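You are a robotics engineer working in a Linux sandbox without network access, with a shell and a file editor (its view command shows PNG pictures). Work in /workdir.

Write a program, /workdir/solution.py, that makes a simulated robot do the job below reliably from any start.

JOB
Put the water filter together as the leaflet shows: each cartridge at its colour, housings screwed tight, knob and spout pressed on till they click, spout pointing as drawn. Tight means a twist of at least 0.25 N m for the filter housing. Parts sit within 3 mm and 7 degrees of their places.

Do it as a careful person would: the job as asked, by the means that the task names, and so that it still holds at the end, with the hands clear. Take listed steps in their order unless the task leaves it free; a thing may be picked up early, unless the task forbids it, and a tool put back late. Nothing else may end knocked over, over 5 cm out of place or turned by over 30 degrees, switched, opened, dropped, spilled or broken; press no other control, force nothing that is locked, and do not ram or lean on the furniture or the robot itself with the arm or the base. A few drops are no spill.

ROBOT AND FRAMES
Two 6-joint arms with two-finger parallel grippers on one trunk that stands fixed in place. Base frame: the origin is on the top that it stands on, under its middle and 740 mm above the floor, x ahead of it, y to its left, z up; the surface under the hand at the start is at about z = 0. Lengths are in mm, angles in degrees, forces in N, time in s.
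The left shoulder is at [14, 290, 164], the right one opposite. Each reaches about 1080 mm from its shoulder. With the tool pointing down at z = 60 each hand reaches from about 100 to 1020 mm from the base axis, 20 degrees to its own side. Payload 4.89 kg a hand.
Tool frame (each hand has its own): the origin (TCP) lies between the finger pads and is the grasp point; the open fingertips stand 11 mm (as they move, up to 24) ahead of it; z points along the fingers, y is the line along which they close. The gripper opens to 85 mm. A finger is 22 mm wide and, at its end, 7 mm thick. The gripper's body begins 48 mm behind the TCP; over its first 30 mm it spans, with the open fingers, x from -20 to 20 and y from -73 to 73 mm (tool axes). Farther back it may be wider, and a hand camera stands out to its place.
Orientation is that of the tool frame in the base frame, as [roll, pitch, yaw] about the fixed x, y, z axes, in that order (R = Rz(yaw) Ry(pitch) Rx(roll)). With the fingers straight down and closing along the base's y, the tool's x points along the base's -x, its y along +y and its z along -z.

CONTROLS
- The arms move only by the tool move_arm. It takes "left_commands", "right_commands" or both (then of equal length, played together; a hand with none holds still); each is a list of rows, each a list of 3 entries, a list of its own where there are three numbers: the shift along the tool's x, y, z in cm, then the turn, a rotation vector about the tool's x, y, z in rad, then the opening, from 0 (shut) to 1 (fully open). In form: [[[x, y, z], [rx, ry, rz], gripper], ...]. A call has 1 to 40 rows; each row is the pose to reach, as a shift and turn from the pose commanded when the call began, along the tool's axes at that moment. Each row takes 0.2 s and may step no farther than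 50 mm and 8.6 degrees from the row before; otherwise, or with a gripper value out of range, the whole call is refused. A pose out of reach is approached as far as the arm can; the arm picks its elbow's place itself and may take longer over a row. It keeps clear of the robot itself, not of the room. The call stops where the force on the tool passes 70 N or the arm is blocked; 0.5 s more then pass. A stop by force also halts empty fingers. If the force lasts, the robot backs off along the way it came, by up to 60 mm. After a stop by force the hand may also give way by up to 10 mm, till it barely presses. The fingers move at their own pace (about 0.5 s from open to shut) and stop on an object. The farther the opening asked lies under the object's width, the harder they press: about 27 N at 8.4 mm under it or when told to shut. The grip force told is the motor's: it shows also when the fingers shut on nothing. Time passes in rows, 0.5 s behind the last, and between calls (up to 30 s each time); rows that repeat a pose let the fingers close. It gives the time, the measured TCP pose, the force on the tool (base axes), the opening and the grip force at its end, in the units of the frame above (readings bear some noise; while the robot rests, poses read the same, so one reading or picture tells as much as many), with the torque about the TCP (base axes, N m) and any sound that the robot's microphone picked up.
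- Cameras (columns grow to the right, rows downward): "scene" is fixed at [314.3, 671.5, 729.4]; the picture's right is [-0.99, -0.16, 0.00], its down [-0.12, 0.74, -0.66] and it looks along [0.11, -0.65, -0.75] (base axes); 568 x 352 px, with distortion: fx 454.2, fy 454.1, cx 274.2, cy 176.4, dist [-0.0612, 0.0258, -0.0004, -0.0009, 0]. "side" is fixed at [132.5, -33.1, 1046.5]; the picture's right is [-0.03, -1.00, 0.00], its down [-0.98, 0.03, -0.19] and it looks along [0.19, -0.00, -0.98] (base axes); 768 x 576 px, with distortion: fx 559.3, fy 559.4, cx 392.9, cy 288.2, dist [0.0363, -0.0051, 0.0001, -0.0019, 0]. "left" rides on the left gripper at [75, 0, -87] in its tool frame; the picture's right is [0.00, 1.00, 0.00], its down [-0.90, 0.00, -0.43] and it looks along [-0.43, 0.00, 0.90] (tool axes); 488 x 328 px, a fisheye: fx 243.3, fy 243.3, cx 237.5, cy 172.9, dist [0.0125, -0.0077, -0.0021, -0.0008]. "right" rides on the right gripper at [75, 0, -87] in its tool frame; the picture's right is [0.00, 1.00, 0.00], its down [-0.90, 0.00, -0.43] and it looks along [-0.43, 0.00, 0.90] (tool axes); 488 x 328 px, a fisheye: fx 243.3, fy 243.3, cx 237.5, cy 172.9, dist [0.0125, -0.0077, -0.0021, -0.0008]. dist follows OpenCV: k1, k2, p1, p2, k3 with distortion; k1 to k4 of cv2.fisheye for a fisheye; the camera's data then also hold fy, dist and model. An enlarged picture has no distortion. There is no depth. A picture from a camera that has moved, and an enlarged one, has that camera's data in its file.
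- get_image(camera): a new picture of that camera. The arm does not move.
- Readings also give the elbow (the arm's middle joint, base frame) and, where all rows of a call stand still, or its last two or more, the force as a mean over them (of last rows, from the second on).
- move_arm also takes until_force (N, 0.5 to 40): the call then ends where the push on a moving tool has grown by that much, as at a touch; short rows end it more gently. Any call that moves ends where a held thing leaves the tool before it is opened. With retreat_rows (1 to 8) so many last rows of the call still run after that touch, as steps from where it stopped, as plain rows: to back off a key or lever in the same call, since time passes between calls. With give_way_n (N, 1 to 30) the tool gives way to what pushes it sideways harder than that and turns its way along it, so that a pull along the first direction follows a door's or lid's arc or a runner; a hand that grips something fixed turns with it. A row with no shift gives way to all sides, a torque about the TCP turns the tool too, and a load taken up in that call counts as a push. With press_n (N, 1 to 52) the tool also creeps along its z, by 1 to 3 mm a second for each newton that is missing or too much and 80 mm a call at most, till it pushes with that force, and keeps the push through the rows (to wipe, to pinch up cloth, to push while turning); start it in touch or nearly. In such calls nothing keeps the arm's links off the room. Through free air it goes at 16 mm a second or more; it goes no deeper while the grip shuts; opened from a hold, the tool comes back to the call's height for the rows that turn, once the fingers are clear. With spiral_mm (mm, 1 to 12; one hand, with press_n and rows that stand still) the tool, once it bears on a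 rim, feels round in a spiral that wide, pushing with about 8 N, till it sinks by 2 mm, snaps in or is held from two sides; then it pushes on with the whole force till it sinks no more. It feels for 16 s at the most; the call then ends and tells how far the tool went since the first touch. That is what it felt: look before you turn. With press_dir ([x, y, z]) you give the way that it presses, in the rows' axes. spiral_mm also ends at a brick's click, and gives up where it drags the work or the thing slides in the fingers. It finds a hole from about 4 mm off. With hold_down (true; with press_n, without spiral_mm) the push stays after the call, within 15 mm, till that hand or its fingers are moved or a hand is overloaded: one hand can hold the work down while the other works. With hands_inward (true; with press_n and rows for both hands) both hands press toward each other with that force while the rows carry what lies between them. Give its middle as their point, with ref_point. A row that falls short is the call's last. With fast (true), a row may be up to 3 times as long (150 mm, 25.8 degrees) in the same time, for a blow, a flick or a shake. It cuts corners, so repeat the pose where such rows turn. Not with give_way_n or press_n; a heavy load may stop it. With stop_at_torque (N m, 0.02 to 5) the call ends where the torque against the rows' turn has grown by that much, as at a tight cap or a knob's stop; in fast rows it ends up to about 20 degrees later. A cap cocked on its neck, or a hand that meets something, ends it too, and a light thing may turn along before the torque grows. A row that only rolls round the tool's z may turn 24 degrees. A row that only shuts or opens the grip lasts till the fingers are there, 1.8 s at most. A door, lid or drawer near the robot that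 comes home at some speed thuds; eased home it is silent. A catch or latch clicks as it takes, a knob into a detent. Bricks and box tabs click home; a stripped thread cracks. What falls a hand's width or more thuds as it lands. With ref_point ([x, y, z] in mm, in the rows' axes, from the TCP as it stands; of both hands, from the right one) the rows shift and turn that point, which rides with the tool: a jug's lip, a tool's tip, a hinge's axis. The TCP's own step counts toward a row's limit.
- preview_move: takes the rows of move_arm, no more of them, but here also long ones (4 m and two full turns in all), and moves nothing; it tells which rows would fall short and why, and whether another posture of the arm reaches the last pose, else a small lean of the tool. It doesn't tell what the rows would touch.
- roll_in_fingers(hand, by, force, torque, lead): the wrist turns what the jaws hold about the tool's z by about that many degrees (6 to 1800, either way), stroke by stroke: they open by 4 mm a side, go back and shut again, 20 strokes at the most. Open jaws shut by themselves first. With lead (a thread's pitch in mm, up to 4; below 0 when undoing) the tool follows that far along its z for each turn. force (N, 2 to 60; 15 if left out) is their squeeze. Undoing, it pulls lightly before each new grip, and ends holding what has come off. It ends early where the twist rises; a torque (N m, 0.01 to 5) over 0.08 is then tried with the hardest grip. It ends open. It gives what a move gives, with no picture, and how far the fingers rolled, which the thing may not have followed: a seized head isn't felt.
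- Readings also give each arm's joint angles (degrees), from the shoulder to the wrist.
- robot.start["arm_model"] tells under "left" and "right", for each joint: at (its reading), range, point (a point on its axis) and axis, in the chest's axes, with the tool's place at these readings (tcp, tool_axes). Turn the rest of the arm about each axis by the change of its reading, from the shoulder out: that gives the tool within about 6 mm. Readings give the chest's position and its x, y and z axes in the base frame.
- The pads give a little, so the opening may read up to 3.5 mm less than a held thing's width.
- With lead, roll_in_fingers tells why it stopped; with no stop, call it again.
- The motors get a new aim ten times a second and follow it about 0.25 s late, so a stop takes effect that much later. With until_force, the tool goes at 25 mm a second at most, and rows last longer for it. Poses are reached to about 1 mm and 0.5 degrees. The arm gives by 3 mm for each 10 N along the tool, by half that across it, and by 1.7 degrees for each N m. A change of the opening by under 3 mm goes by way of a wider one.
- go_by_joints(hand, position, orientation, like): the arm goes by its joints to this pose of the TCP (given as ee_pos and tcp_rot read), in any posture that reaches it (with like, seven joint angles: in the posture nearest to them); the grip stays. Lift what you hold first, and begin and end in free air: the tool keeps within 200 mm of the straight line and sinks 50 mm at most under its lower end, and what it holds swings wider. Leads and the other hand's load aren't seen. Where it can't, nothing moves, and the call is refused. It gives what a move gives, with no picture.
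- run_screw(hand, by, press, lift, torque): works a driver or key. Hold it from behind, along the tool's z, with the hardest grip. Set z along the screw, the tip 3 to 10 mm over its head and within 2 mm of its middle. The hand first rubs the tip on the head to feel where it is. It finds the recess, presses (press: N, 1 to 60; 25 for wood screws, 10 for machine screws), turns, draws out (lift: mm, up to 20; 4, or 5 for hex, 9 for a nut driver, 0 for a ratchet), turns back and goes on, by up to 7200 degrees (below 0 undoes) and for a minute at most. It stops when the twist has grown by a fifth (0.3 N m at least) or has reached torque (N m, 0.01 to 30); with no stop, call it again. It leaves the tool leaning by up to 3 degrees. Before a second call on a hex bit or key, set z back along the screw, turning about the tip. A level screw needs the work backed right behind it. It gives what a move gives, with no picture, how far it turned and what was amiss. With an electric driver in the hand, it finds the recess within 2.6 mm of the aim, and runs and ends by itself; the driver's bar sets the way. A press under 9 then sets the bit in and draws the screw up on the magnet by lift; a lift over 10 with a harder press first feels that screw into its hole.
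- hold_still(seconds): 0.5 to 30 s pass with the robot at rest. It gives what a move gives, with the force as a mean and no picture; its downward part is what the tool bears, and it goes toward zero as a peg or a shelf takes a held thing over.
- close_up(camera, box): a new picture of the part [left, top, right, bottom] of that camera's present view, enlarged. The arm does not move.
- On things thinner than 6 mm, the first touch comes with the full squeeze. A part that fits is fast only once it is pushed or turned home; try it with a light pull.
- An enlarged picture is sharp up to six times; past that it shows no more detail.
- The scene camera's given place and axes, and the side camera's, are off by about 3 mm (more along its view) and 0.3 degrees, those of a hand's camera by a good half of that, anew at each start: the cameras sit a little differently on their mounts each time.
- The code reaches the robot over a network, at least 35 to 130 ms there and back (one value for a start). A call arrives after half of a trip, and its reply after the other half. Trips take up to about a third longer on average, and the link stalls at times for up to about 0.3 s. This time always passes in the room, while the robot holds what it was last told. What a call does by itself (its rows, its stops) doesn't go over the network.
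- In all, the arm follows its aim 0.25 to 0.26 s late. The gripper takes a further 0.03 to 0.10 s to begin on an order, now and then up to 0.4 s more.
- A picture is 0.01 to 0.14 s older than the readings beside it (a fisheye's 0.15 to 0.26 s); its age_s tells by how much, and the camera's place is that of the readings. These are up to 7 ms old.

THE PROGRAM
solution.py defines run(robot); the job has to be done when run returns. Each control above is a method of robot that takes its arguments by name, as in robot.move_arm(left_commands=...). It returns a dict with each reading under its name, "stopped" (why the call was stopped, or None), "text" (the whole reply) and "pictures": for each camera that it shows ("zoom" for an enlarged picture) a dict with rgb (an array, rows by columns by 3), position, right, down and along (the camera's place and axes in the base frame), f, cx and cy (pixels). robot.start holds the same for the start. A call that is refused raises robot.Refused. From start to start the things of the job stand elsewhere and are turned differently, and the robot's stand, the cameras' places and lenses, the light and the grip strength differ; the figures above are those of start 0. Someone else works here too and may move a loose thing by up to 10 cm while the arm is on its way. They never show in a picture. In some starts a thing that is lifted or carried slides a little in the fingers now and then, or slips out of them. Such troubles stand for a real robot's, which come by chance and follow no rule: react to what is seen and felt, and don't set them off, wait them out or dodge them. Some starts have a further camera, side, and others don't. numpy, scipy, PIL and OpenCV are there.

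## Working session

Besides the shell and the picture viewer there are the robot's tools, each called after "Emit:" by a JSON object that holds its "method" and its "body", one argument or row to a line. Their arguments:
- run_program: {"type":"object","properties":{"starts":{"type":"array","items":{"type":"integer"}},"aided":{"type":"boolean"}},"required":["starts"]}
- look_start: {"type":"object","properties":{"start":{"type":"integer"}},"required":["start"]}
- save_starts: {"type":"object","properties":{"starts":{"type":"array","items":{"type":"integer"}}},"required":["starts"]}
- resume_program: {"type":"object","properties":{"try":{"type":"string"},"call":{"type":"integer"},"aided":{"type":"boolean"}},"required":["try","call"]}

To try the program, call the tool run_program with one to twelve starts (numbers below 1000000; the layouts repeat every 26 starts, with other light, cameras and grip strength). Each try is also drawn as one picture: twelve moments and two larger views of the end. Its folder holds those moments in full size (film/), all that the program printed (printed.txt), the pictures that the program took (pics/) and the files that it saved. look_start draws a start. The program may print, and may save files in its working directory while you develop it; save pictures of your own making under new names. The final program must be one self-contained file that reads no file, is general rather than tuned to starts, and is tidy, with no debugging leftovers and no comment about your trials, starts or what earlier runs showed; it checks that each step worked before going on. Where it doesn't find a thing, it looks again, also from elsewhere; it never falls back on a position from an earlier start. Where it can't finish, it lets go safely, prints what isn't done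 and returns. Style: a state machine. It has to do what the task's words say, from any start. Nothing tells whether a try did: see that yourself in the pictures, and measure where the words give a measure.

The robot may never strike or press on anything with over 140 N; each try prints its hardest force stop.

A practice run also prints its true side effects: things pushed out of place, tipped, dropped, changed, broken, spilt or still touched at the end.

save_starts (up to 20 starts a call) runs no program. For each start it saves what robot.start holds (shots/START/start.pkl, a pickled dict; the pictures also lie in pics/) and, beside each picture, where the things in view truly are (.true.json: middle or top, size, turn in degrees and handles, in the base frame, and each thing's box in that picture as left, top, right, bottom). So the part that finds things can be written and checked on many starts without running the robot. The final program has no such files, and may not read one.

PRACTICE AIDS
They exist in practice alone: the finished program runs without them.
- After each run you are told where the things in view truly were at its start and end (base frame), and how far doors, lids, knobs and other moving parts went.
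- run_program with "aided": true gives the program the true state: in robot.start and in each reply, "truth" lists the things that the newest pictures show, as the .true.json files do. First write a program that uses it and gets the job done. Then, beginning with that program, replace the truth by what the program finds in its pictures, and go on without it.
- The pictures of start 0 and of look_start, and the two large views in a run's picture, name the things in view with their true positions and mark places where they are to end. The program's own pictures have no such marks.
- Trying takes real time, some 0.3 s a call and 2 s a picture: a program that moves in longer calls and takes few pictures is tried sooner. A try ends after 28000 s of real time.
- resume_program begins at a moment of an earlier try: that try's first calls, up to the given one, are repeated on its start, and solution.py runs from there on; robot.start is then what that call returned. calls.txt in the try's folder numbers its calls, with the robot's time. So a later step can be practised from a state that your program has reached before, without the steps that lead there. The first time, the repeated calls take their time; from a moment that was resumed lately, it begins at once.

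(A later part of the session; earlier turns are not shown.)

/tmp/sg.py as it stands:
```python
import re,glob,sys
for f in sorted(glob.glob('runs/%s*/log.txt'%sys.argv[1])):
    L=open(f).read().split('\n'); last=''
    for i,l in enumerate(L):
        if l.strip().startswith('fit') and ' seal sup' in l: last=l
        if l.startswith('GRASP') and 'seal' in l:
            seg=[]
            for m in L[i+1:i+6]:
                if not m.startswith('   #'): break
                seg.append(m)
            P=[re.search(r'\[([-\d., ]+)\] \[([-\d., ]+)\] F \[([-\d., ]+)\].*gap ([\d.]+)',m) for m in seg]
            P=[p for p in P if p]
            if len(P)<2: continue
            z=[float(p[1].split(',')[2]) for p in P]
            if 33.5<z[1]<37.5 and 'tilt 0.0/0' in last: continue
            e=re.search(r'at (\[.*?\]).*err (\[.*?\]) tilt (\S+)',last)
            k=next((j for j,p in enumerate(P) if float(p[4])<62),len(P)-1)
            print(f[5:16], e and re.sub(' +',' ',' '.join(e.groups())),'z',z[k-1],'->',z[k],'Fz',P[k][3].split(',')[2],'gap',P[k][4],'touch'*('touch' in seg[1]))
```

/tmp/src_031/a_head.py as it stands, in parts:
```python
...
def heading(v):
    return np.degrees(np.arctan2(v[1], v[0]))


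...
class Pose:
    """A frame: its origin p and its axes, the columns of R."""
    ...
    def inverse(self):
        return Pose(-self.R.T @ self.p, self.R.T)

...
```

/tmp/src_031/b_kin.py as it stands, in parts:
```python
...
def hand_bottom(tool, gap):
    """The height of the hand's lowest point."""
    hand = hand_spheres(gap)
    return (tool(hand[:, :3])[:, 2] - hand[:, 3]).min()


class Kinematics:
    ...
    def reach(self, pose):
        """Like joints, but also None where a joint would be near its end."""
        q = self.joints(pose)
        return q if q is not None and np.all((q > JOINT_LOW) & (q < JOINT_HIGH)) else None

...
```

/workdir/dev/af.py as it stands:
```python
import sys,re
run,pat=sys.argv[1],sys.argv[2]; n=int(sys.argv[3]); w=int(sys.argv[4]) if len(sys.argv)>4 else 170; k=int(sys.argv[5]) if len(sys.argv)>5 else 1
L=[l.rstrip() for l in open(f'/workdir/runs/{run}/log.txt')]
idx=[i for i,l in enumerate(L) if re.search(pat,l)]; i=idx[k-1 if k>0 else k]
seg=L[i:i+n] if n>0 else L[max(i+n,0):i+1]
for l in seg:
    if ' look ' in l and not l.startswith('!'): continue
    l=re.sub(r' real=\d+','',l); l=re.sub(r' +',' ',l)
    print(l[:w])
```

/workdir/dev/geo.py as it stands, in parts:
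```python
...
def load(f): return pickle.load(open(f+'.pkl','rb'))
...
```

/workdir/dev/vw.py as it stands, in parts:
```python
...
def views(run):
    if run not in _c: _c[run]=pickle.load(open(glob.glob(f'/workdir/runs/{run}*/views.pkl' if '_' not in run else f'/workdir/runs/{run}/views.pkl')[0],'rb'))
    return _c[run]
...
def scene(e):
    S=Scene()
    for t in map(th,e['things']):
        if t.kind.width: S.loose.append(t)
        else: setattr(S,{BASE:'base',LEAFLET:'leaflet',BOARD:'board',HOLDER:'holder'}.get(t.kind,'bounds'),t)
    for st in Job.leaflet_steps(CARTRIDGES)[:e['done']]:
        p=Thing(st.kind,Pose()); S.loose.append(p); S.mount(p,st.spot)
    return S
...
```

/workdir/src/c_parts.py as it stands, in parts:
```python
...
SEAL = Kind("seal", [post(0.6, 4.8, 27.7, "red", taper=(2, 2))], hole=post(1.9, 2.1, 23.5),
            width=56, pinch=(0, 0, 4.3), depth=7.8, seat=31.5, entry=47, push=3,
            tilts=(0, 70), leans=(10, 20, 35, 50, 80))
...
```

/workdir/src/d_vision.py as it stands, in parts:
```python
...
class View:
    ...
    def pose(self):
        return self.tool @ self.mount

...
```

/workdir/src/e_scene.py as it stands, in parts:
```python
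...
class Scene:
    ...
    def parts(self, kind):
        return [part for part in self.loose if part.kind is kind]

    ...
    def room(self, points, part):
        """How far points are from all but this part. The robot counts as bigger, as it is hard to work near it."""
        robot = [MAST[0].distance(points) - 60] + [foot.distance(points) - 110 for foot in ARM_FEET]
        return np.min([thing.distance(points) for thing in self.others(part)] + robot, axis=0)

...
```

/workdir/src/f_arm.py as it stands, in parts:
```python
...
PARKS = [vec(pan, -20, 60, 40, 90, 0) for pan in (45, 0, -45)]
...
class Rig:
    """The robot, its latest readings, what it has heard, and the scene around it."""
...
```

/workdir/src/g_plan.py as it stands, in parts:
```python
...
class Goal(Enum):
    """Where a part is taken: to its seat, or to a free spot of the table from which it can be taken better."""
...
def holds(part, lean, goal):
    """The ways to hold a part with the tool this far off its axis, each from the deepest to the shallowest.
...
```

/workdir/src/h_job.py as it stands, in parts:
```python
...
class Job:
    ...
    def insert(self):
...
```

Emit:
{"method": "run_program", "body": {
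  "starts": [80,81,82,83,87,88,89,91,92,95],
  "aided": true
}}

```text
start 80: the program ran to its end; ended at 688 s after 344 calls; force stops 0; side effects: none; picture: runs/033_start80/film.png
truly, at the start (base frame, mm): filter seal middle [272.0, 210.0, 20.0], turned 61.0 degrees; sediment cartridge middle [435.0, 365.0, 45.0], turned -126.0 degrees; filter seal middle [235.0, 144.0, 20.0], turned 61.0 degrees; carbon cartridge middle [584.0, 423.0, 45.0], turned -154.0 degrees; filter seal middle [198.0, 79.0, 20.0], turned 61.0 degrees; mineral cartridge middle [293.0, 376.0, 45.0], turned 126.0 degrees; filter housing middle [247.0, -111.0, 59.0], turned 94.0 degrees; filter housing middle [367.0, -249.0, 59.0], turned 120.0 degrees; filter housing middle [375.0, -149.0, 59.0], turned 125.0 degrees; filter spout middle [549.0, -219.0, 101.0], turned -39.0 degrees; filter tap knob middle [306.0, -11.0, 12.0], turned 164.0 degrees; water filter leaflet middle [638.0, 146.0, 133.0], turned -90.0 degrees; spout holder middle [526.0, -201.0, 23.0], turned -64.0 degrees; water filter base middle [413.0, 130.0, 32.0], turned -90.0 degrees; tall plate hoop middle [506.0, -480.0, 64.0], turned -90.0 degrees; tall plate hoop middle [464.0, -480.0, 64.0], turned -90.0 degrees
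truly, at the end (base frame, mm): filter seal middle [315.0, 198.0, 8.0], turned 42.0 degrees; sediment cartridge middle [435.0, 365.0, 45.0], turned -126.0 degrees; filter seal middle [405.0, 250.0, 33.0], turned -14.0 degrees; carbon cartridge middle [584.0, 423.0, 45.0], turned -154.0 degrees; filter seal middle [405.0, 165.0, 33.0], turned -171.0 degrees; mineral cartridge middle [293.0, 376.0, 45.0], turned 126.0 degrees; filter housing middle [247.0, -111.0, 59.0], turned 94.0 degrees; filter housing middle [367.0, -249.0, 59.0], turned 120.0 degrees; filter housing middle [375.0, -149.0, 59.0], turned 125.0 degrees; filter spout middle [549.0, -219.0, 101.0], turned -39.0 degrees; filter tap knob middle [306.0, -11.0, 12.0], turned 164.0 degrees
plan S
DROP seal [362. 189. 106.]
carry: dropped on purpose
DROP seal [316. 197.  77.]
carry: dropped on purpose
choose: no seal is to be seen
shove: no hand can reach the seal
shove: no hand can reach the seal
shove: no hand can reach the seal
shove: no hand can reach the seal
shove: no hand can reach the seal
shove: no hand can reach the seal
Not done: the seal at (50, 0) on the base.
t 687.5 real 1199 calls 344

start 81: the program ran to its end; ended at 852 s after 473 calls; force stops 0; side effects: none; picture: runs/033_start81/film.png
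truly, at the start (base frame, mm): filter seal middle [209.0, 189.0, 20.0], turned 81.0 degrees; sediment cartridge middle [476.0, 439.0, 45.0], turned 20.0 degrees; filter seal middle [196.0, 115.0, 20.0], turned 81.0 degrees; carbon cartridge middle [463.0, 318.0, 45.0], turned -68.0 degrees; filter seal middle [184.0, 41.0, 20.0], turned 81.0 degrees; mineral cartridge middle [344.0, 313.0, 45.0], turned -95.0 degrees; filter housing middle [217.0, -166.0, 59.0], turned 51.0 degrees; filter housing middle [271.0, -305.0, 59.0], turned 21.0 degrees; filter housing middle [323.0, -177.0, 59.0], turned 79.0 degrees; filter spout middle [475.0, -278.0, 101.0], turned -71.0 degrees; filter tap knob middle [116.0, -45.0, 12.0], turned 155.0 degrees; water filter leaflet middle [619.0, 100.0, 133.0], turned -90.0 degrees; water filter base middle [363.0, 80.0, 32.0], turned -90.0 degrees; spout holder middle [466.0, -251.0, 23.0], turned -96.0 degrees; tall plate hoop middle [456.0, -530.0, 64.0], turned -90.0 degrees; tall plate hoop middle [414.0, -530.0, 64.0], turned -90.0 degrees
truly, at the end (base frame, mm): filter seal middle [353.0, 115.0, 33.0], turned 153.0 degrees; sediment cartridge middle [476.0, 439.0, 45.0], turned 20.0 degrees; filter seal middle [355.0, 200.0, 33.0], turned -27.0 degrees; carbon cartridge middle [463.0, 318.0, 45.0], turned -68.0 degrees; filter seal middle [354.0, 30.0, 33.0], turned -83.0 degrees; mineral cartridge middle [344.0, 313.0, 45.0], turned -95.0 degrees; filter housing middle [217.0, -166.0, 59.0], turned 51.0 degrees; filter housing middle [271.0, -305.0, 59.0], turned 21.0 degrees; filter housing middle [323.0, -177.0, 59.0], turned 79.0 degrees; filter spout middle [475.0, -278.0, 101.0], turned -71.0 degrees; filter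 tap knob middle [116.0, -45.0, 12.0], turned 155.0 degrees
plan S
DROP seal [339. 185. 114.]
carry: dropped on purpose
DROP seal [307.  83. 104.]
carry: dropped on purpose
grasp: the fingers did not close on the seal
grasp: the fingers did not close on the seal
grasp: the fingers did not close on the seal
grasp: the fingers did not close on the seal
DROP seal [349.  39. 114.]
carry: dropped on purpose
The water filter is assembled.
t 852.2 real 1435 calls 473

start 82: the program ran to its end; ended at 292 s after 182 calls; force stops 0; side effects: none; picture: runs/033_start82/film.png
truly, at the start (base frame, mm): filter seal middle [275.0, 312.0, 20.0], turned 90.0 degrees; sediment cartridge middle [450.0, 488.0, 45.0], turned 30.0 degrees; filter seal middle [275.0, 237.0, 20.0], turned 90.0 degrees; carbon cartridge middle [506.0, 386.0, 45.0], turned 169.0 degrees; filter seal middle [275.0, 162.0, 20.0], turned 90.0 degrees; mineral cartridge middle [440.0, 398.0, 45.0], turned 166.0 degrees; filter housing middle [203.0, -86.0, 59.0], turned -62.0 degrees; filter housing middle [296.0, -131.0, 59.0], turned 110.0 degrees; filter housing middle [383.0, -73.0, 59.0], turned -173.0 degrees; filter spout middle [581.0, -111.0, 101.0], turned -87.0 degrees; filter tap knob middle [265.0, 10.0, 12.0], turned 170.0 degrees; water filter leaflet middle [663.0, 230.0, 133.0], turned -90.0 degrees; spout holder middle [580.0, -82.0, 23.0], turned -112.0 degrees; water filter base middle [413.0, 180.0, 32.0], turned -90.0 degrees; seal board middle [275.0, 237.0, 9.0], turned -90.0 degrees; tall plate hoop middle [506.0, -430.0, 64.0], turned -90.0 degrees
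truly, at the end (base frame, mm): filter seal middle [404.0, 131.0, 33.0], turned -58.0 degrees; sediment cartridge middle [450.0, 488.0, 45.0], turned 30.0 degrees; filter seal middle [404.0, 216.0, 33.0], turned -91.0 degrees; carbon cartridge middle [506.0, 386.0, 45.0], turned 169.0 degrees; filter seal middle [404.0, 300.0, 33.0], turned 160.0 degrees; mineral cartridge middle [440.0, 398.0, 45.0], turned 166.0 degrees; filter housing middle [203.0, -86.0, 59.0], turned -62.0 degrees; filter housing middle [296.0, -131.0, 59.0], turned 110.0 degrees; filter housing middle [383.0, -73.0, 59.0], turned -173.0 degrees; filter spout middle [581.0, -111.0, 101.0], turned -87.0 degrees; filter tap knob middle [265.0, 10.0, 12.0], turned 170.0 degrees
plan S
DROP seal [406. 301.  80.]
carry: dropped on purpose
DROP seal [364. 220.  80.]
carry: dropped on purpose
DROP seal [403. 126.  80.]
carry: dropped on purpose
The water filter is assembled.
t 291.7 real 595 calls 182

start 83: the program ran to its end; ended at 333 s after 228 calls; force stops 0; side effects: none; picture: runs/033_start83/film.png
truly, at the start (base frame, mm): filter seal middle [203.0, 235.0, 20.0], turned 104.0 degrees; sediment cartridge middle [376.0, 409.0, 45.0], turned -38.0 degrees; filter seal middle [221.0, 162.0, 20.0], turned 104.0 degrees; carbon cartridge middle [400.0, 325.0, 45.0], turned 149.0 degrees; filter seal middle [239.0, 89.0, 20.0], turned 104.0 degrees; mineral cartridge middle [209.0, 323.0, 45.0], turned 82.0 degrees; filter housing middle [207.0, -190.0, 59.0], turned 105.0 degrees; filter housing middle [292.0, -286.0, 59.0], turned -2.0 degrees; filter housing middle [301.0, -156.0, 59.0], turned -72.0 degrees; filter spout middle [452.0, -258.0, 101.0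], turned -100.0 degrees; filter tap knob middle [163.0, -45.0, 12.0], turned -90.0 degrees; water filter leaflet middle [598.0, 225.0, 133.0], turned -88.0 degrees; spout holder middle [457.0, -230.0, 23.0], turned -125.0 degrees; water filter base middle [363.0, 80.0, 32.0], turned -90.0 degrees; tall plate hoop middle [456.0, -530.0, 64.0], turned -90.0 degrees; tall plate hoop middle [414.0, -530.0, 64.0], turned -90.0 degrees
truly, at the end (base frame, mm): filter seal middle [355.0, 29.0, 33.0], turned 124.0 degrees; sediment cartridge middle [376.0, 409.0, 45.0], turned -38.0 degrees; filter seal middle [355.0, 116.0, 33.0], turned 166.0 degrees; carbon cartridge middle [400.0, 325.0, 45.0], turned 149.0 degrees; filter seal middle [355.0, 201.0, 33.0], turned 88.0 degrees; mineral cartridge middle [209.0, 323.0, 45.0], turned 82.0 degrees; filter housing middle [207.0, -190.0, 59.0], turned 105.0 degrees; filter housing middle [292.0, -286.0, 59.0], turned -2.0 degrees; filter housing middle [301.0, -156.0, 59.0], turned -72.0 degrees; filter spout middle [452.0, -258.0, 101.0], turned -100.0 degrees; filter tap knob middle [163.0, -45.0, 12.0], turned -90.0 degrees
plan S
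DROP seal [331. 165. 106.]
carry: dropped on purpose
DROP seal [341. 117. 115.]
carry: dropped on purpose
DROP seal [332.  77. 113.]
carry: dropped on purpose
The water filter is assembled.
t 333.0 real 655 calls 228

start 87: the program ran to its end; ended at 345 s after 226 calls; force stops 0; side effects: none; picture: runs/033_start87/film.png
truly, at the start (base frame, mm): filter seal middle [209.0, 188.0, 20.0], turned 78.0 degrees; sediment cartridge middle [474.0, 353.0, 45.0], turned 133.0 degrees; filter seal middle [194.0, 115.0, 20.0], turned 78.0 degrees; carbon cartridge middle [380.0, 315.0, 45.0], turned -133.0 degrees; filter seal middle [178.0, 41.0, 20.0], turned 78.0 degrees; mineral cartridge middle [297.0, 349.0, 45.0], turned 6.0 degrees; filter housing middle [255.0, -201.0, 59.0], turned 42.0 degrees; filter housing middle [317.0, -345.0, 59.0], turned -178.0 degrees; filter housing middle [352.0, -150.0, 59.0], turned 87.0 degrees; filter spout middle [458.0, -225.0, 101.0], turned -89.0 degrees; filter tap knob middle [89.0, 48.0, 12.0], turned 81.0 degrees; water filter leaflet middle [619.0, 100.0, 133.0], turned -90.0 degrees; spout holder middle [458.0, -196.0, 23.0], turned -114.0 degrees; water filter base middle [363.0, 80.0, 32.0], turned -90.0 degrees
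truly, at the end (base frame, mm): filter seal middle [355.0, 115.0, 33.0], turned -167.0 degrees; sediment cartridge middle [474.0, 353.0, 45.0], turned 133.0 degrees; filter seal middle [355.0, 29.0, 33.0], turned 111.0 degrees; carbon cartridge middle [380.0, 315.0, 45.0], turned -133.0 degrees; filter seal middle [355.0, 200.0, 33.0], turned 18.0 degrees; mineral cartridge middle [297.0, 349.0, 45.0], turned 6.0 degrees; filter housing middle [255.0, -201.0, 59.0], turned 42.0 degrees; filter housing middle [317.0, -345.0, 59.0], turned -178.0 degrees; filter housing middle [352.0, -150.0, 59.0], turned 87.0 degrees; filter spout middle [458.0, -225.0, 101.0], turned -89.0 degrees; filter tap knob middle [89.0, 48.0, 12.0], turned 81.0 degrees
plan S
DROP seal [301. 159.  99.]
carry: dropped on purpose
DROP seal [311. 138.  84.]
carry: dropped on purpose
DROP seal [313. 100.  88.]
carry: dropped on purpose
The water filter is assembled.
t 344.9 real 624 calls 226

start 88: the program ran to its end; ended at 553 s after 316 calls; force stops 0; side effects: none; picture: runs/033_start88/film.png
truly, at the start (base frame, mm): filter seal middle [223.0, 73.0, 20.0], turned 107.0 degrees; sediment cartridge middle [419.0, 291.0, 45.0], turned 78.0 degrees; filter seal middle [244.0, 2.0, 20.0], turned 107.0 degrees; carbon cartridge middle [512.0, 155.0, 45.0], turned -149.0 degrees; filter seal middle [266.0, -70.0, 20.0], turned 107.0 degrees; mineral cartridge middle [284.0, 223.0, 45.0], turned -140.0 degrees; filter housing middle [277.0, -325.0, 59.0], turned 88.0 degrees; filter housing middle [414.0, -326.0, 59.0], turned 33.0 degrees; filter housing middle [365.0, -204.0, 59.0], turned 70.0 degrees; filter spout middle [520.0, -342.0, 101.0], turned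 -93.0 degrees; filter tap knob middle [276.0, -211.0, 12.0], turned 77.0 degrees; tall plate hoop middle [506.0, -580.0, 64.0], turned -90.0 degrees; tall plate hoop middle [464.0, -580.0, 64.0], turned -90.0 degrees; tall plate hoop middle [422.0, -580.0, 64.0], turned -90.0 degrees; spout holder middle [521.0, -313.0, 23.0], turned -118.0 degrees; water filter leaflet middle [657.0, 49.0, 133.0], turned -88.0 degrees
truly, at the end (base frame, mm): filter seal middle [405.0, -19.0, 33.0], turned 29.0 degrees; sediment cartridge middle [419.0, 291.0, 45.0], turned 78.0 degrees; filter seal middle [405.0, 66.0, 33.0], turned -169.0 degrees; carbon cartridge middle [512.0, 155.0, 45.0], turned -149.0 degrees; filter seal middle [405.0, 150.0, 33.0], turned -178.0 degrees; mineral cartridge middle [284.0, 223.0, 45.0], turned -140.0 degrees; filter housing middle [277.0, -325.0, 59.0], turned 88.0 degrees; filter housing middle [414.0, -326.0, 59.0], turned 33.0 degrees; filter housing middle [365.0, -204.0, 59.0], turned 70.0 degrees; filter spout middle [520.0, -342.0, 101.0], turned -93.0 degrees; filter tap knob middle [276.0, -211.0, 12.0], turned 77.0 degrees
plan S
DROP seal [315.  96.  92.]
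carry: dropped on purpose
DROP seal [402.  66. 118.]
carry: dropped on purpose
DROP seal [407. -17. 119.]
carry: dropped on purpose
The water filter is assembled.
t 553.0 real 998 calls 316

start 89: the program ran to its end; ended at 456 s after 265 calls; force stops 0; side effects: none; picture: runs/033_start89/film.png
truly, at the start (base frame, mm): filter seal middle [242.0, 171.0, 20.0], turned 87.0 degrees; sediment cartridge middle [264.0, 372.0, 45.0], turned 95.0 degrees; filter seal middle [238.0, 96.0, 20.0], turned 87.0 degrees; carbon cartridge middle [476.0, 298.0, 45.0], turned -81.0 degrees; filter seal middle [234.0, 21.0, 20.0], turned 87.0 degrees; mineral cartridge middle [248.0, 300.0, 45.0], turned -45.0 degrees; filter housing middle [282.0, -129.0, 59.0], turned 170.0 degrees; filter housing middle [361.0, -337.0, 59.0], turned 94.0 degrees; filter housing middle [402.0, -134.0, 59.0], turned 178.0 degrees; filter spout middle [591.0, -243.0, 101.0], turned -73.0 degrees; filter tap knob middle [256.0, -55.0, 12.0], turned 75.0 degrees; spout holder middle [583.0, -215.0, 23.0], turned -98.0 degrees; water filter leaflet middle [637.0, 71.0, 133.0], turned -91.0 degrees; tall plate hoop middle [506.0, -530.0, 64.0], turned -90.0 degrees; tall plate hoop middle [464.0, -530.0, 64.0], turned -90.0 degrees; tall plate hoop middle [422.0, -530.0, 64.0], turned -90.0 degrees
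truly, at the end (base frame, mm): filter seal middle [404.0, 31.0, 33.0], turned -157.0 degrees; sediment cartridge middle [264.0, 372.0, 45.0], turned 95.0 degrees; filter seal middle [405.0, 200.0, 33.0], turned -34.0 degrees; carbon cartridge middle [476.0, 298.0, 45.0], turned -81.0 degrees; filter seal middle [404.0, 115.0, 33.0], turned -55.0 degrees; mineral cartridge middle [248.0, 300.0, 45.0], turned -45.0 degrees; filter housing middle [282.0, -129.0, 59.0], turned 170.0 degrees; filter housing middle [361.0, -337.0, 59.0], turned 94.0 degrees; filter housing middle [402.0, -134.0, 59.0], turned 178.0 degrees; filter spout middle [591.0, -243.0, 101.0], turned -73.0 degrees; filter tap knob middle [256.0, -55.0, 12.0], turned 75.0 degrees
plan S
DROP seal [392. 178. 112.]
carry: dropped on purpose
DROP seal [388. 100. 113.]
carry: dropped on purpose
DROP seal [390.  48.  84.]
carry: dropped on purpose
The water filter is assembled.
t 456.3 real 800 calls 265

start 91: the program ran to its end; ended at 344 s after 210 calls; force stops 0; side effects: none; picture: runs/033_start91/film.png
truly, at the start (base frame, mm): filter seal middle [186.0, 204.0, 20.0], turned 110.0 degrees; sediment cartridge middle [453.0, 360.0, 45.0], turned 151.0 degrees; filter seal middle [211.0, 133.0, 20.0], turned 110.0 degrees; carbon cartridge middle [470.0, 180.0, 45.0], turned 17.0 degrees; filter seal middle [236.0, 62.0, 20.0], turned 110.0 degrees; mineral cartridge middle [275.0, 310.0, 45.0], turned 159.0 degrees; filter housing middle [165.0, -157.0, 59.0], turned -131.0 degrees; filter housing middle [311.0, -251.0, 59.0], turned -14.0 degrees; filter housing middle [372.0, -145.0, 59.0], turned 93.0 degrees; filter spout middle [498.0, -207.0, 101.0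], turned -63.0 degrees; filter tap knob middle [244.0, -55.0, 12.0], turned 123.0 degrees; spout holder middle [485.0, -181.0, 23.0], turned -88.0 degrees; water filter leaflet middle [619.0, 100.0, 133.0], turned -90.0 degrees; water filter base middle [363.0, 80.0, 32.0], turned -90.0 degrees; tall plate hoop middle [456.0, -530.0, 64.0], turned -90.0 degrees; tall plate hoop middle [414.0, -530.0, 64.0], turned -90.0 degrees
truly, at the end (base frame, mm): filter seal middle [354.0, 115.0, 33.0], turned 4.0 degrees; sediment cartridge middle [453.0, 360.0, 45.0], turned 151.0 degrees; filter seal middle [355.0, 201.0, 33.0], turned 37.0 degrees; carbon cartridge middle [470.0, 180.0, 45.0], turned 17.0 degrees; filter seal middle [355.0, 31.0, 33.0], turned 155.0 degrees; mineral cartridge middle [275.0, 310.0, 45.0], turned 159.0 degrees; filter housing middle [165.0, -157.0, 59.0], turned -131.0 degrees; filter housing middle [311.0, -251.0, 59.0], turned -14.0 degrees; filter housing middle [372.0, -145.0, 59.0], turned 93.0 degrees; filter spout middle [498.0, -207.0, 101.0], turned -63.0 degrees; filter tap knob middle [244.0, -55.0, 12.0], turned 123.0 degrees
plan S
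DROP seal [320. 140.  99.]
carry: dropped on purpose
grasp: the fingers did not close on the seal
DROP seal [356. 118.  80.]
carry: dropped on purpose
carry: the seal slipped out of the fingers
The water filter is assembled.
t 344.2 real 625 calls 210

start 92: the program ran to its end; ended at 672 s after 374 calls; force stops 0; side effects: none; picture: runs/033_start92/film.png
truly, at the start (base frame, mm): filter seal middle [242.0, 127.0, 20.0], turned 92.0 degrees; sediment cartridge middle [492.0, 342.0, 45.0], turned 171.0 degrees; filter seal middle [244.0, 52.0, 20.0], turned 92.0 degrees; carbon cartridge middle [403.0, 271.0, 45.0], turned -77.0 degrees; filter seal middle [247.0, -23.0, 20.0], turned 92.0 degrees; mineral cartridge middle [247.0, 257.0, 45.0], turned 83.0 degrees; filter housing middle [175.0, -221.0, 59.0], turned -73.0 degrees; filter housing middle [293.0, -305.0, 59.0], turned 178.0 degrees; filter housing middle [325.0, -217.0, 59.0], turned 110.0 degrees; filter spout middle [500.0, -359.0, 101.0], turned -85.0 degrees; filter tap knob middle [114.0, -23.0, 12.0], turned 123.0 degrees; water filter leaflet middle [629.0, 5.0, 133.0], turned -98.0 degrees; tall plate hoop middle [506.0, -580.0, 64.0], turned -90.0 degrees; tall plate hoop middle [464.0, -580.0, 64.0], turned -90.0 degrees; spout holder middle [498.0, -330.0, 23.0], turned -110.0 degrees; tall plate hoop middle [422.0, -580.0, 64.0], turned -90.0 degrees
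truly, at the end (base frame, mm): filter seal middle [405.0, 150.0, 33.0], turned 7.0 degrees; sediment cartridge middle [492.0, 342.0, 45.0], turned 171.0 degrees; filter seal middle [405.0, 65.0, 33.0], turned 124.0 degrees; carbon cartridge middle [403.0, 271.0, 45.0], turned -77.0 degrees; filter seal middle [404.0, -21.0, 33.0], turned 26.0 degrees; mineral cartridge middle [247.0, 257.0, 45.0], turned 83.0 degrees; filter housing middle [175.0, -221.0, 59.0], turned -73.0 degrees; filter housing middle [293.0, -305.0, 59.0], turned 178.0 degrees; filter housing middle [325.0, -217.0, 59.0], turned 110.0 degrees; filter spout middle [500.0, -359.0, 101.0], turned -85.0 degrees; filter tap knob middle [114.0, -23.0, 12.0], turned 123.0 degrees
plan S
DROP seal [374. 143. 110.]
carry: dropped on purpose
shove: no hand can reach the seal
DROP seal [373.  54. 109.]
carry: dropped on purpose
DROP seal [401. -19. 119.]
carry: dropped on purpose
The water filter is assembled.
t 671.7 real 1172 calls 374

start 95: the program ran to its end; ended at 643 s after 396 calls; force stops 0; side effects: none; picture: runs/033_start95/film.png
truly, at the start (base frame, mm): filter seal middle [146.0, 119.0, 20.0], turned 117.0 degrees; sediment cartridge middle [339.0, 352.0, 45.0], turned 95.0 degrees; filter seal middle [180.0, 52.0, 20.0], turned 117.0 degrees; carbon cartridge middle [444.0, 362.0, 45.0], turned 69.0 degrees; filter seal middle [214.0, -14.0, 20.0], turned 117.0 degrees; mineral cartridge middle [177.0, 241.0, 45.0], turned -74.0 degrees; filter housing middle [185.0, -207.0, 59.0], turned -89.0 degrees; filter housing middle [307.0, -306.0, 59.0], turned -20.0 degrees; filter housing middle [401.0, -180.0, 59.0], turned -167.0 degrees; filter spout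 middle [545.0, -235.0, 101.0], turned -80.0 degrees; filter tap knob middle [197.0, -118.0, 12.0], turned -18.0 degrees; water filter leaflet middle [607.0, 160.0, 133.0], turned -90.0 degrees; spout holder middle [540.0, -206.0, 23.0], turned -105.0 degrees; tall plate hoop middle [456.0, -530.0, 64.0], turned -90.0 degrees; water filter base middle [363.0, 80.0, 32.0], turned -90.0 degrees; tall plate hoop middle [414.0, -530.0, 64.0], turned -90.0 degrees
truly, at the end (base frame, mm): filter seal middle [353.0, 115.0, 33.0], turned 58.0 degrees; sediment cartridge middle [339.0, 352.0, 45.0], turned 95.0 degrees; filter seal middle [354.0, 31.0, 33.0], turned -116.0 degrees; carbon cartridge middle [444.0, 362.0, 45.0], turned 69.0 degrees; filter seal middle [352.0, 199.0, 33.0], turned 24.0 degrees; mineral cartridge middle [177.0, 241.0, 45.0], turned -74.0 degrees; filter housing middle [185.0, -207.0, 59.0], turned -89.0 degrees; filter housing middle [307.0, -306.0, 59.0], turned -20.0 degrees; filter housing middle [401.0, -180.0, 59.0], turned -167.0 degrees; filter spout middle [545.0, -235.0, 101.0], turned -80.0 degrees; filter tap knob middle [197.0, -118.0, 12.0], turned -18.0 degrees
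plan S
DROP seal [285. 112.  91.]
carry: dropped on purpose
DROP seal [356. 113.  80.]
carry: dropped on purpose
grasp: the fingers did not close on the seal
grasp: the fingers did not close on the seal
grasp: the fingers did not close on the seal
grasp: the fingers did not close on the seal
DROP seal [356.  26. 121.]
carry: dropped on purpose
The water filter is assembled.
t 642.6 real 1115 calls 396
```

```bash
cd /workdir; python3 /tmp/sg.py 033 | grep -vE "gap 5[456]" ; for s in 95 81; do echo == $s; grep -E "fit v.* base sup" runs/033_start$s/log.txt | sed -E 's/ +/ /g' | cut -c1-130 | awk 'NR%3==0' | tail -5; done; python3 dev/af.py 033_start95 'did not close' -9 190; echo; python3 dev/af.py 033_start81 'did not close' -9 190;  grep -E "parts|!!!" runs/033_start80/log.txt | tail -3
```

```text
033_start81 [264.8 82.6 0.8] [-0.2 -0.5 1.2] 1.8/180 z 21.4 -> 24.4 Fz  1.3 gap 46.9 touch
033_start81 [264.1 90.4 2.1] [ 0.2 -0.7 2.5] 3.2/180 z 21.9 -> 24.0 Fz  5.9 gap 47.6 touch
033_start81 [265.5 95. 1.9] [ 1.6 -0.1 2.3] 2.6/180 z 24.3 -> 69.6 Fz  -0.2 gap 61.9 touch
033_start81 [263.7 98.4 2.3] [-0.3 -0.8 2.7] 3.1/180 z 22.0 -> 23.8 Fz  4.6 gap 46.6 touch
033_start91 [310.5 144.9 38.5] [-2.4 1.9 7.7] 24.5/0 z 53.2 -> 53.1 Fz  0.5 gap 47.2 
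033_start95 [257.5 111.5 1.7] [0.6 0.4 2.1] 2.8/180 z 24.3 -> 69.3 Fz  -0.2 gap 61.6 touch
033_start95 [258.1 114.6 2.1] [ 0.1 -0.5 2.5] 3.3/180 z 24.1 -> 69.7 Fz  0.3 gap 61.9 touch
033_start95 [252.8 153.2 0.7] [0.8 0.3 1.1] 2.1/180 z 19.2 -> 21.4 Fz  0.2 gap 61.9 touch
033_start95 [253.3 148.7 1.9] [ 0.3 -0.4 2.3] 3.2/180 z 21.7 -> 25.3 Fz  3.2 gap 44.2 touch
== 95
 fit v14 base sup 0.75 ev 127 at [354.6 81. 0. ] moved [-0.7 0.8 0. ] turned 0.1 err [0.1 1. 0. ] tilt 0.0/0 (1)
 fit v25 base sup 0.78 ev 111 at [354.9 80.5 0. ] moved [-0.7 0.2 0. ] turned 0.0 err [0.4 0.5 0. ] tilt 0.0/0 (1)
 fit v59 base sup 0.73 ev 165 at [354.3 80.7 0. ] moved [-0.3 -0.2 0. ] turned 0.1 err [ 0.8 -0.2 0. ] tilt 0.0/0 (1)
== 81
 fit v18 base sup 0.61 ev 102 at [356.1 78.6 0. ] moved [ 1.5 -1.4 0. ] turned 0.0 err [ 1.6 -1.4 0. ] tilt 0.0/0 (1)
 fit v36 base sup 0.69 ev 136 at [355.4 79.7 0. ] moved [-0.1 -0.3 0. ] turned 0.1 err [ 0.9 -0.3 0. ] tilt 0.0/0 (1)
 fit v53 base sup 0.73 ev 154 at [354.3 79.2 0. ] moved [-0.4 -0.2 0. ] turned 0.0 err [0.8 0.3 0. ] tilt 0.0/0 (1)
 fit v112 base sup 0.76 ev 170 at [353.6 79.6 0. ] moved [ 0.2 -0.1 0. ] turned 0.1 err [ 0.1 -0.3 0. ] tilt 0.0/0 (1)
AIM [10 seal sb0] t=362 #219
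 fit v60 seal board sup 0.44 ev 55 at [177.1 57.2 -0. ] moved [-2.6 -0.3 -0. ] turned 0.3 err [-2.9 5.2 -0. ] tilt 0.0/0 (2)
 fit v60 seal sup 0.97 ev 56 at [257.5 111.5 1.7] moved [-0.4 0.3 0. ] turned 0.0 err [0.6 0.4 2.1] tilt 2.8/180 (1)
GRASP [10 seal sb0] t=362 #221
 #222 l1 [257.1, 110.0, 69.3] [177.8, -1.8, 165.5] F [0.7, 0.7, -0.2] Mz -0.01 gap 61.6
 #223 l24 {'until_force': 4} [258.3, 110.8, 20.1] [177.9, -1.8, 165.5] F [-0.4, 0.3, 1.2] Mz 0.04 gap 61.6 stopped in row 23 (left hand): touch
 #224 l1 [258.3, 110.6, 22.1] [177.8, -1.8, 165.5] F [0.7, 0.7, 0.0] Mz -0.02 gap 61.6
 #225 l1 [258.8, 110.4, 24.3] [177.7, -1.7, 165.5] F [-0.5, -1.5, 5.4] Mz 0.0 gap 48.5
!!! grasp Setback the fingers did not close on the seal

AIM [10 seal sb0] t=413 #219
 fit v54 seal board sup 0.46 ev 62 at [195.4 116.9 0. ] moved [0.6 1.9 0. ] turned 0.8 err [-0.6 1.9 0. ] tilt 0.0/0 (2)
 fit v54 seal sup 0.97 ev 56 at [264.8 82.6 0.8] moved [-0.4 0. 0. ] turned 0.0 err [-0.2 -0.5 1.2] tilt 1.8/180 (1)
GRASP [10 seal sb0] t=413 #221
 #222 r1 [264.7, 82.7, 70.1] [178.3, 0.9, -168.8] F [0.1, -0.6, -0.1] Mz 0.01 gap 62.0 head pan, tilt: [4.0, 63.2]
 #223 r24 {'until_force': 4} [264.1, 82.1, 19.5] [178.4, 0.9, -168.8] F [0.0, 0.6, 1.3] Mz 0.0 gap 62.0 head pan, tilt: [4.0, 63.2] | stopped in row 24 (right hand): touch
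 #224 r1 [264.1, 81.9, 21.4] [178.3, 0.9, -168.8] F [1.0, 0.9, 0.4] Mz -0.01 gap 62.0 head pan, tilt: [4.0, 63.2]
 #225 r1 [264.4, 82.6, 24.4] [177.8, 0.9, -168.7] F [0.5, -0.7, 1.3] Mz 0.0 gap 46.9 head pan, tilt: [4.0, 63.2] | stopped in row 1 (right hand): the held thing left the tool; the commanded 
!!! grasp Setback the fingers did not close on the seal
!!! shove Setback no hand can reach the seal
     parts [315. 197.   9.] tilt 13 axis -31
!!! shove Setback no hand can reach the seal
```

```bash
cd /workdir; ls dev; grep -ln "Rig(" dev/*.py /tmp/*.py 2>/dev/null; grep -E "scene" runs/033_start80/log.txt | tail -1 | cut -c1-400; cat > /tmp/so.py <<'EOF'
import sys,glob,pickle,numpy as np
out=[]
for f in sorted(glob.glob('/workdir/runs/%s*/views.pkl'%sys.argv[1])):
    try: V=pickle.load(open(f,'rb'))
    except Exception as e: continue
    base=None; last={}
    for e in V:
        for t in e['truth']:
            if t['name']=='water filter base': base=np.array(t['centre'],float)
        if base is None: continue
        for t in e['truth']:
            if t['name'].endswith('filter seal') and abs(t['centre'][2]-33)<1.5:
                for k,dy in enumerate((120,35,-50)):
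                    d=np.array(t['centre'][:2])-base[:2]-(-8.5,dy)
                    if np.hypot(*d)<8: last[k]=d
    out+=[(round(float(np.hypot(*d)),1),f.split('/')[3],tuple(d)) for d in last.values()]
out.sort(reverse=True); print(len(out),[o[0] for o in out]); print(out[:4])
EOF
python3 /tmp/so.py 029; python3 /tmp/so.py 033
```

```text
af.py
ba.py
bk.py
bk2.py
build.sh
cal1.py
debug.py
ds.py
e1.py
e2.py
ed.py
eg.py
ev.py
exp_survey.py
geo.py
h1.py
h2.py
holes_021.pkl
kin0.py
lay.py
lay2.py
lays.py
leaf.py
lg.py
lib0.py
lib1.py
mont.py
names.py
plan2.py
plan_test.py
shape.py
sol_017_debug.py
sp.py
sp2.py
sp3.py
sp4.py
sp5.py
sp6.py
sp7.py
sp8.py
sp9.py
t.py
t1.py
t10.py
t11.py
t12.py
t13.py
t14.py
t15.py
t16.py
t17.py
t2.py
t3.py
t4.py
t5.py
t6.py
t7.py
t8.py
t9.py
vw.py
x_cfg.py
x_drop.py
x_sp.py
x_spout.py
dev/exp_survey.py
dev/sol_017_debug.py
     scene base [405. 130.   0.]; leaflet [540. 144.   0.]; seal boar [235. 145.   0.]; spout hol [ 528. -202.    0.]; yellow ca [432. 364.  -0.]; green car [293. 375.   0.]; housing [ 377. -149.    0.]; housing [ 246. -109.    0.]; housing [ 367. -251.    0.]; black car [584. 424.  -0.]; knob [306. -13.   0.]; seal [315. 198.   7.]; spout [ 526. -201.   19.]
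36 [2.7, 1.8, 1.5, 1.5, 1.5, 1.5, 1.5, 1.5, 1.5, 1.1, 1.1, 1.1, 1.1, 1.1, 1.1, 1.1, 1.1, 0.5, 0.5, 0.5, 0.5, 0.5, 0.5, 0.5, 0.5, 0.5, 0.5, 0.5, 0.5, 0.5, 0.5, 0.5, 0.5, 0.5, 0.5, 0.5]
[(2.7, '029_start58', (np.float64(2.5), np.float64(1.0))), (1.8, '029_start13', (np.float64(1.5), np.float64(-1.0))), (1.5, '029_start9', (np.float64(1.5), np.float64(0.0))), (1.5, '029_start9', (np.float64(1.5), np.float64(0.0)))]
29 [1.8, 1.5, 1.5, 1.5, 1.5, 1.1, 1.1, 1.1, 1.1, 1.1, 1.1, 1.1, 1.1, 1.1, 1.1, 1.1, 0.5, 0.5, 0.5, 0.5, 0.5, 0.5, 0.5, 0.5, 0.5, 0.5, 0.5, 0.5, 0.5]
[(1.8, '033_start95', (np.float64(-1.5), np.float64(-1.0))), (1.5, '033_start91', (np.float64(1.5), np.float64(0.0))), (1.5, '033_start91', (np.float64(1.5), np.float64(0.0))), (1.5, '033_start89', (np.float64(1.5), np.float64(0.0)))]
```

```bash
cd /workdir; cat > /tmp/so2.py <<'EOF'
import sys,glob,pickle,numpy as np
for run,c in (('033_start95',(354.5,200)),('033_start95',(354.5,115)),('033_start81',(354.5,115))):
    V=pickle.load(open('/workdir/runs/%s/views.pkl'%run,'rb')); s=[]
    for i,e in enumerate(V):
        for t in e['truth']:
            if t['name'].endswith('filter seal') and np.hypot(t['centre'][0]-c[0],t['centre'][1]-c[1])<6 and t['centre'][2]<36:
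                k=tuple(t['centre'])
                if not s or s[-1][1]!=k: s.append((i,k))
    print(run,s[:14])
EOF
python3 /tmp/so2.py; grep -nE -B7 -A3 "^CHECK" runs/033_start95/log.txt | sed -E 's/ +/ /g' | cut -c1-150 | head -12; sed -n 1,25p dev/t17.py
```

```text
033_start95 [(26, (352.0, 199.0, 33.0))]
033_start95 [(59, (353.0, 115.0, 33.0))]
033_start81 [(53, (354.0, 114.0, 33.0)), (112, (353.0, 115.0, 33.0))]
101- #87 l5 {'until_force': 3} [357.0, 199.4, 69.0] [178.8, -2.7, 180.0] F [1.1, 0.6, 0.3] Mz 0.0 gap 55.1 
102- #88 l14 {'until_force': 3} [356.7, 200.1, 59.2] [178.8, -2.8, 180.0] F [0.1, 0.6, 0.1] Mz -0.02 gap 55.1 stopped in row 7 (left hand): touch
103- #89 l8 {'press_n': 8, 'spiral_mm': 4} [354.4, 199.3, 51.3] [-180.0, -2.1, 175.9] F [0.3, 2.5, 5.3] Mz 0.04 gap 55.1 the left tool went since the 
104-RELEASE [8 seal sb1] t=151 real=335 #89
105- #90 l1 [354.6, 199.2, 51.4] [179.9, -2.3, 175.9] F [-1.0, 3.5, 3.6] Mz -0.02 gap 55.1 
106- #91 l1 [354.6, 199.3, 51.4] [180.0, -2.3, 175.9] F [-0.4, 0.1, -0.3] Mz -0.01 gap 74.2 
107- #93 l6 [353.8, 199.9, 109.7] [180.0, -2.3, 175.9] F [0.1, -0.7, 0.4] Mz 0.02 gap 74.2 
108:CHECK [8 seal sb1] t=155 real=341 #93
109- #94 look 26
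110- fit v26 base sup 0.82 ev 154 at [354.2 80.5 0. ] moved [-0.7 -0.1 0. ] turned 0.4 err [ 0.7 -0.5 0. ] tilt 0.0/0 (1)
111- fit v26 seal sup 0.94 ev 32 at [352.9 199.5 30.7] moved [-0.6 -1. -0.8] turned 0.1 err [0.9 0.5 0.1] tilt 0.1/0 (1)
--
from vw import *
import re,os
E=[]
for f in sorted(glob.glob('/workdir/runs/0[12]*/views.pkl')):
    run=f.split('/')[-2]
    if run<'017': continue
    V=pickle.load(open(f,'rb'))
    T=next((t for e in V[:4] for t in e['truth'] if t['name']=='filter spout'),None)
    P=next((t for e in V[:8] if e['state']=='calibrate' for t in e['things'] if t[0]=='spout'),None)
    if T and P: 
        d=(heading(P[2][:,0])-T['yaw']+180)%360-180; E.append(round(d))
        if abs(d)>12: print(run,round(d))
print(len(E),np.percentile(np.abs(E),[50,90,100]))
rows=[]
for f in sorted(glob.glob('/workdir/runs/02[3-6]*/log.txt')):
    s=open(f).read()
    for m in re.finditer(r'GRASP \[\d housing sb0\].*?\n.*?\n.*?\n.*?\[[^\]]*, ([\d.]+)\] \[.*?HELD sup ([\d.]+).*?moved \[([^\]]*)\] turned ([\d.]+) err \[([^\]]*)\].*?INSERT[^\n]*\n[^\n]*\n[^\n]*\n[^\n]*\[[^\],]*, [^\],]*, ([\d.]+)\] \[[^\n]*\n(\w+)',s,re.S):
        rows.append((f.split('/')[-2],float(m[6])-float(m[1]),float(m[2]),norm(np.array(m[3].split(),float)[:2]),float(m[4]),norm(np.array(m[5].split(),float)[:2]),m[7]))
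print(len(rows),'foot',np.percentile([r[1] for r in rows],[0,10,50,90,100]),'err',np.percentile([r[5] for r in rows],[50,90,100]))
for r in rows:
    if r[1]>46 or r[5]>1.8 or r[6]!='SCREW': print(r[0],np.round(r[1:6],1),r[6])
```

```bash
cd /workdir; cat > dev/fk.py <<'EOF'
from vw import *
import types
def fakerig(S):
    st=pickle.load(open(sorted(glob.glob('/workdir/shots/*/start.pkl'))[0],'rb'))
    rig=Rig(types.SimpleNamespace(start=st)); rig.scene=S; return rig
EOF
cat > /tmp/t3.py <<'EOF'
import sys; sys.path.insert(0,'/workdir/dev')
from fk import *
np.set_printoptions(precision=1,suppress=True)
V=views('033_start80'); e=V[-1]; S=scene(e); 
f=max(e['fits'],key=lambda f:f[3]); print(e['state'],f[0],f[1],f[3])
part=S.parts(SEAL)[0]; part.pose=Pose(f[1],f[2]); rig=fakerig(S); print(part.pose.tilt, S.board.pose.p, heading(S.board.pose.R[:,0]), S.board.pose.inverse()(part.middle))
arm=rig.arms[0]
for lean in (0,15,30):
  best=[]
  for depths in holds(part,lean,Goal.SEAT):
    for i,h in enumerate(depths):
        tool=part.pose@h
        for a in rig.arms:
            q=a.kinematics.reach(tool)
            if q is None: continue
            r=[a.room([q],g,ignore=[part],other=PARKS[0])[0] for g in (56,74)]
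            best.append((round(min(r[0][0],r[1][0]),1),round(r[0][0],1),i,round(heading(tool.R[:,1])),a.side,round(hand_bottom(tool,56),1)))
  print(lean,sorted(best,reverse=True)[:4])
EOF
python3 /tmp/t3.py
```

```text
inspect seal [314.7 197.4   6.8] 0.7904610683526447
14.010915324682532 [234.8 145.1   0. ] 60.540925451362355 [ 84.8 -44.4   9.2]
0 [(np.float64(-5.9), np.float64(-5.9), 1, 119, 'right', np.float64(-2.4)), (np.float64(-5.9), np.float64(-5.9), 1, 119, 'left', np.float64(-2.4)), (np.float64(-6.3), np.float64(-6.3), 2, 119, 'right', np.float64(-0.8)), (np.float64(-6.3), np.float64(-6.3), 2, 119, 'left', np.float64(-0.8))]
15 [(np.float64(0.2), np.float64(0.2), 3, 89, 'right', np.float64(4.4)), (np.float64(0.2), np.float64(0.2), 3, 89, 'left', np.float64(4.4)), (np.float64(-1.5), np.float64(-1.5), 3, 74, 'right', np.float64(6.4)), (np.float64(-1.5), np.float64(-1.5), 3, 74, 'left', np.float64(6.4))]
30 [(np.float64(-1.9), np.float64(-1.9), 3, 89, 'right', np.float64(2.3)), (np.float64(-1.9), np.float64(-1.9), 3, 89, 'left', np.float64(2.3)), (np.float64(-2.0), np.float64(-2.0), 3, 60, 'right', np.float64(6.4)), (np.float64(-2.0), np.float64(-2.0), 3, 60, 'left', np.float64(6.4))]
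```

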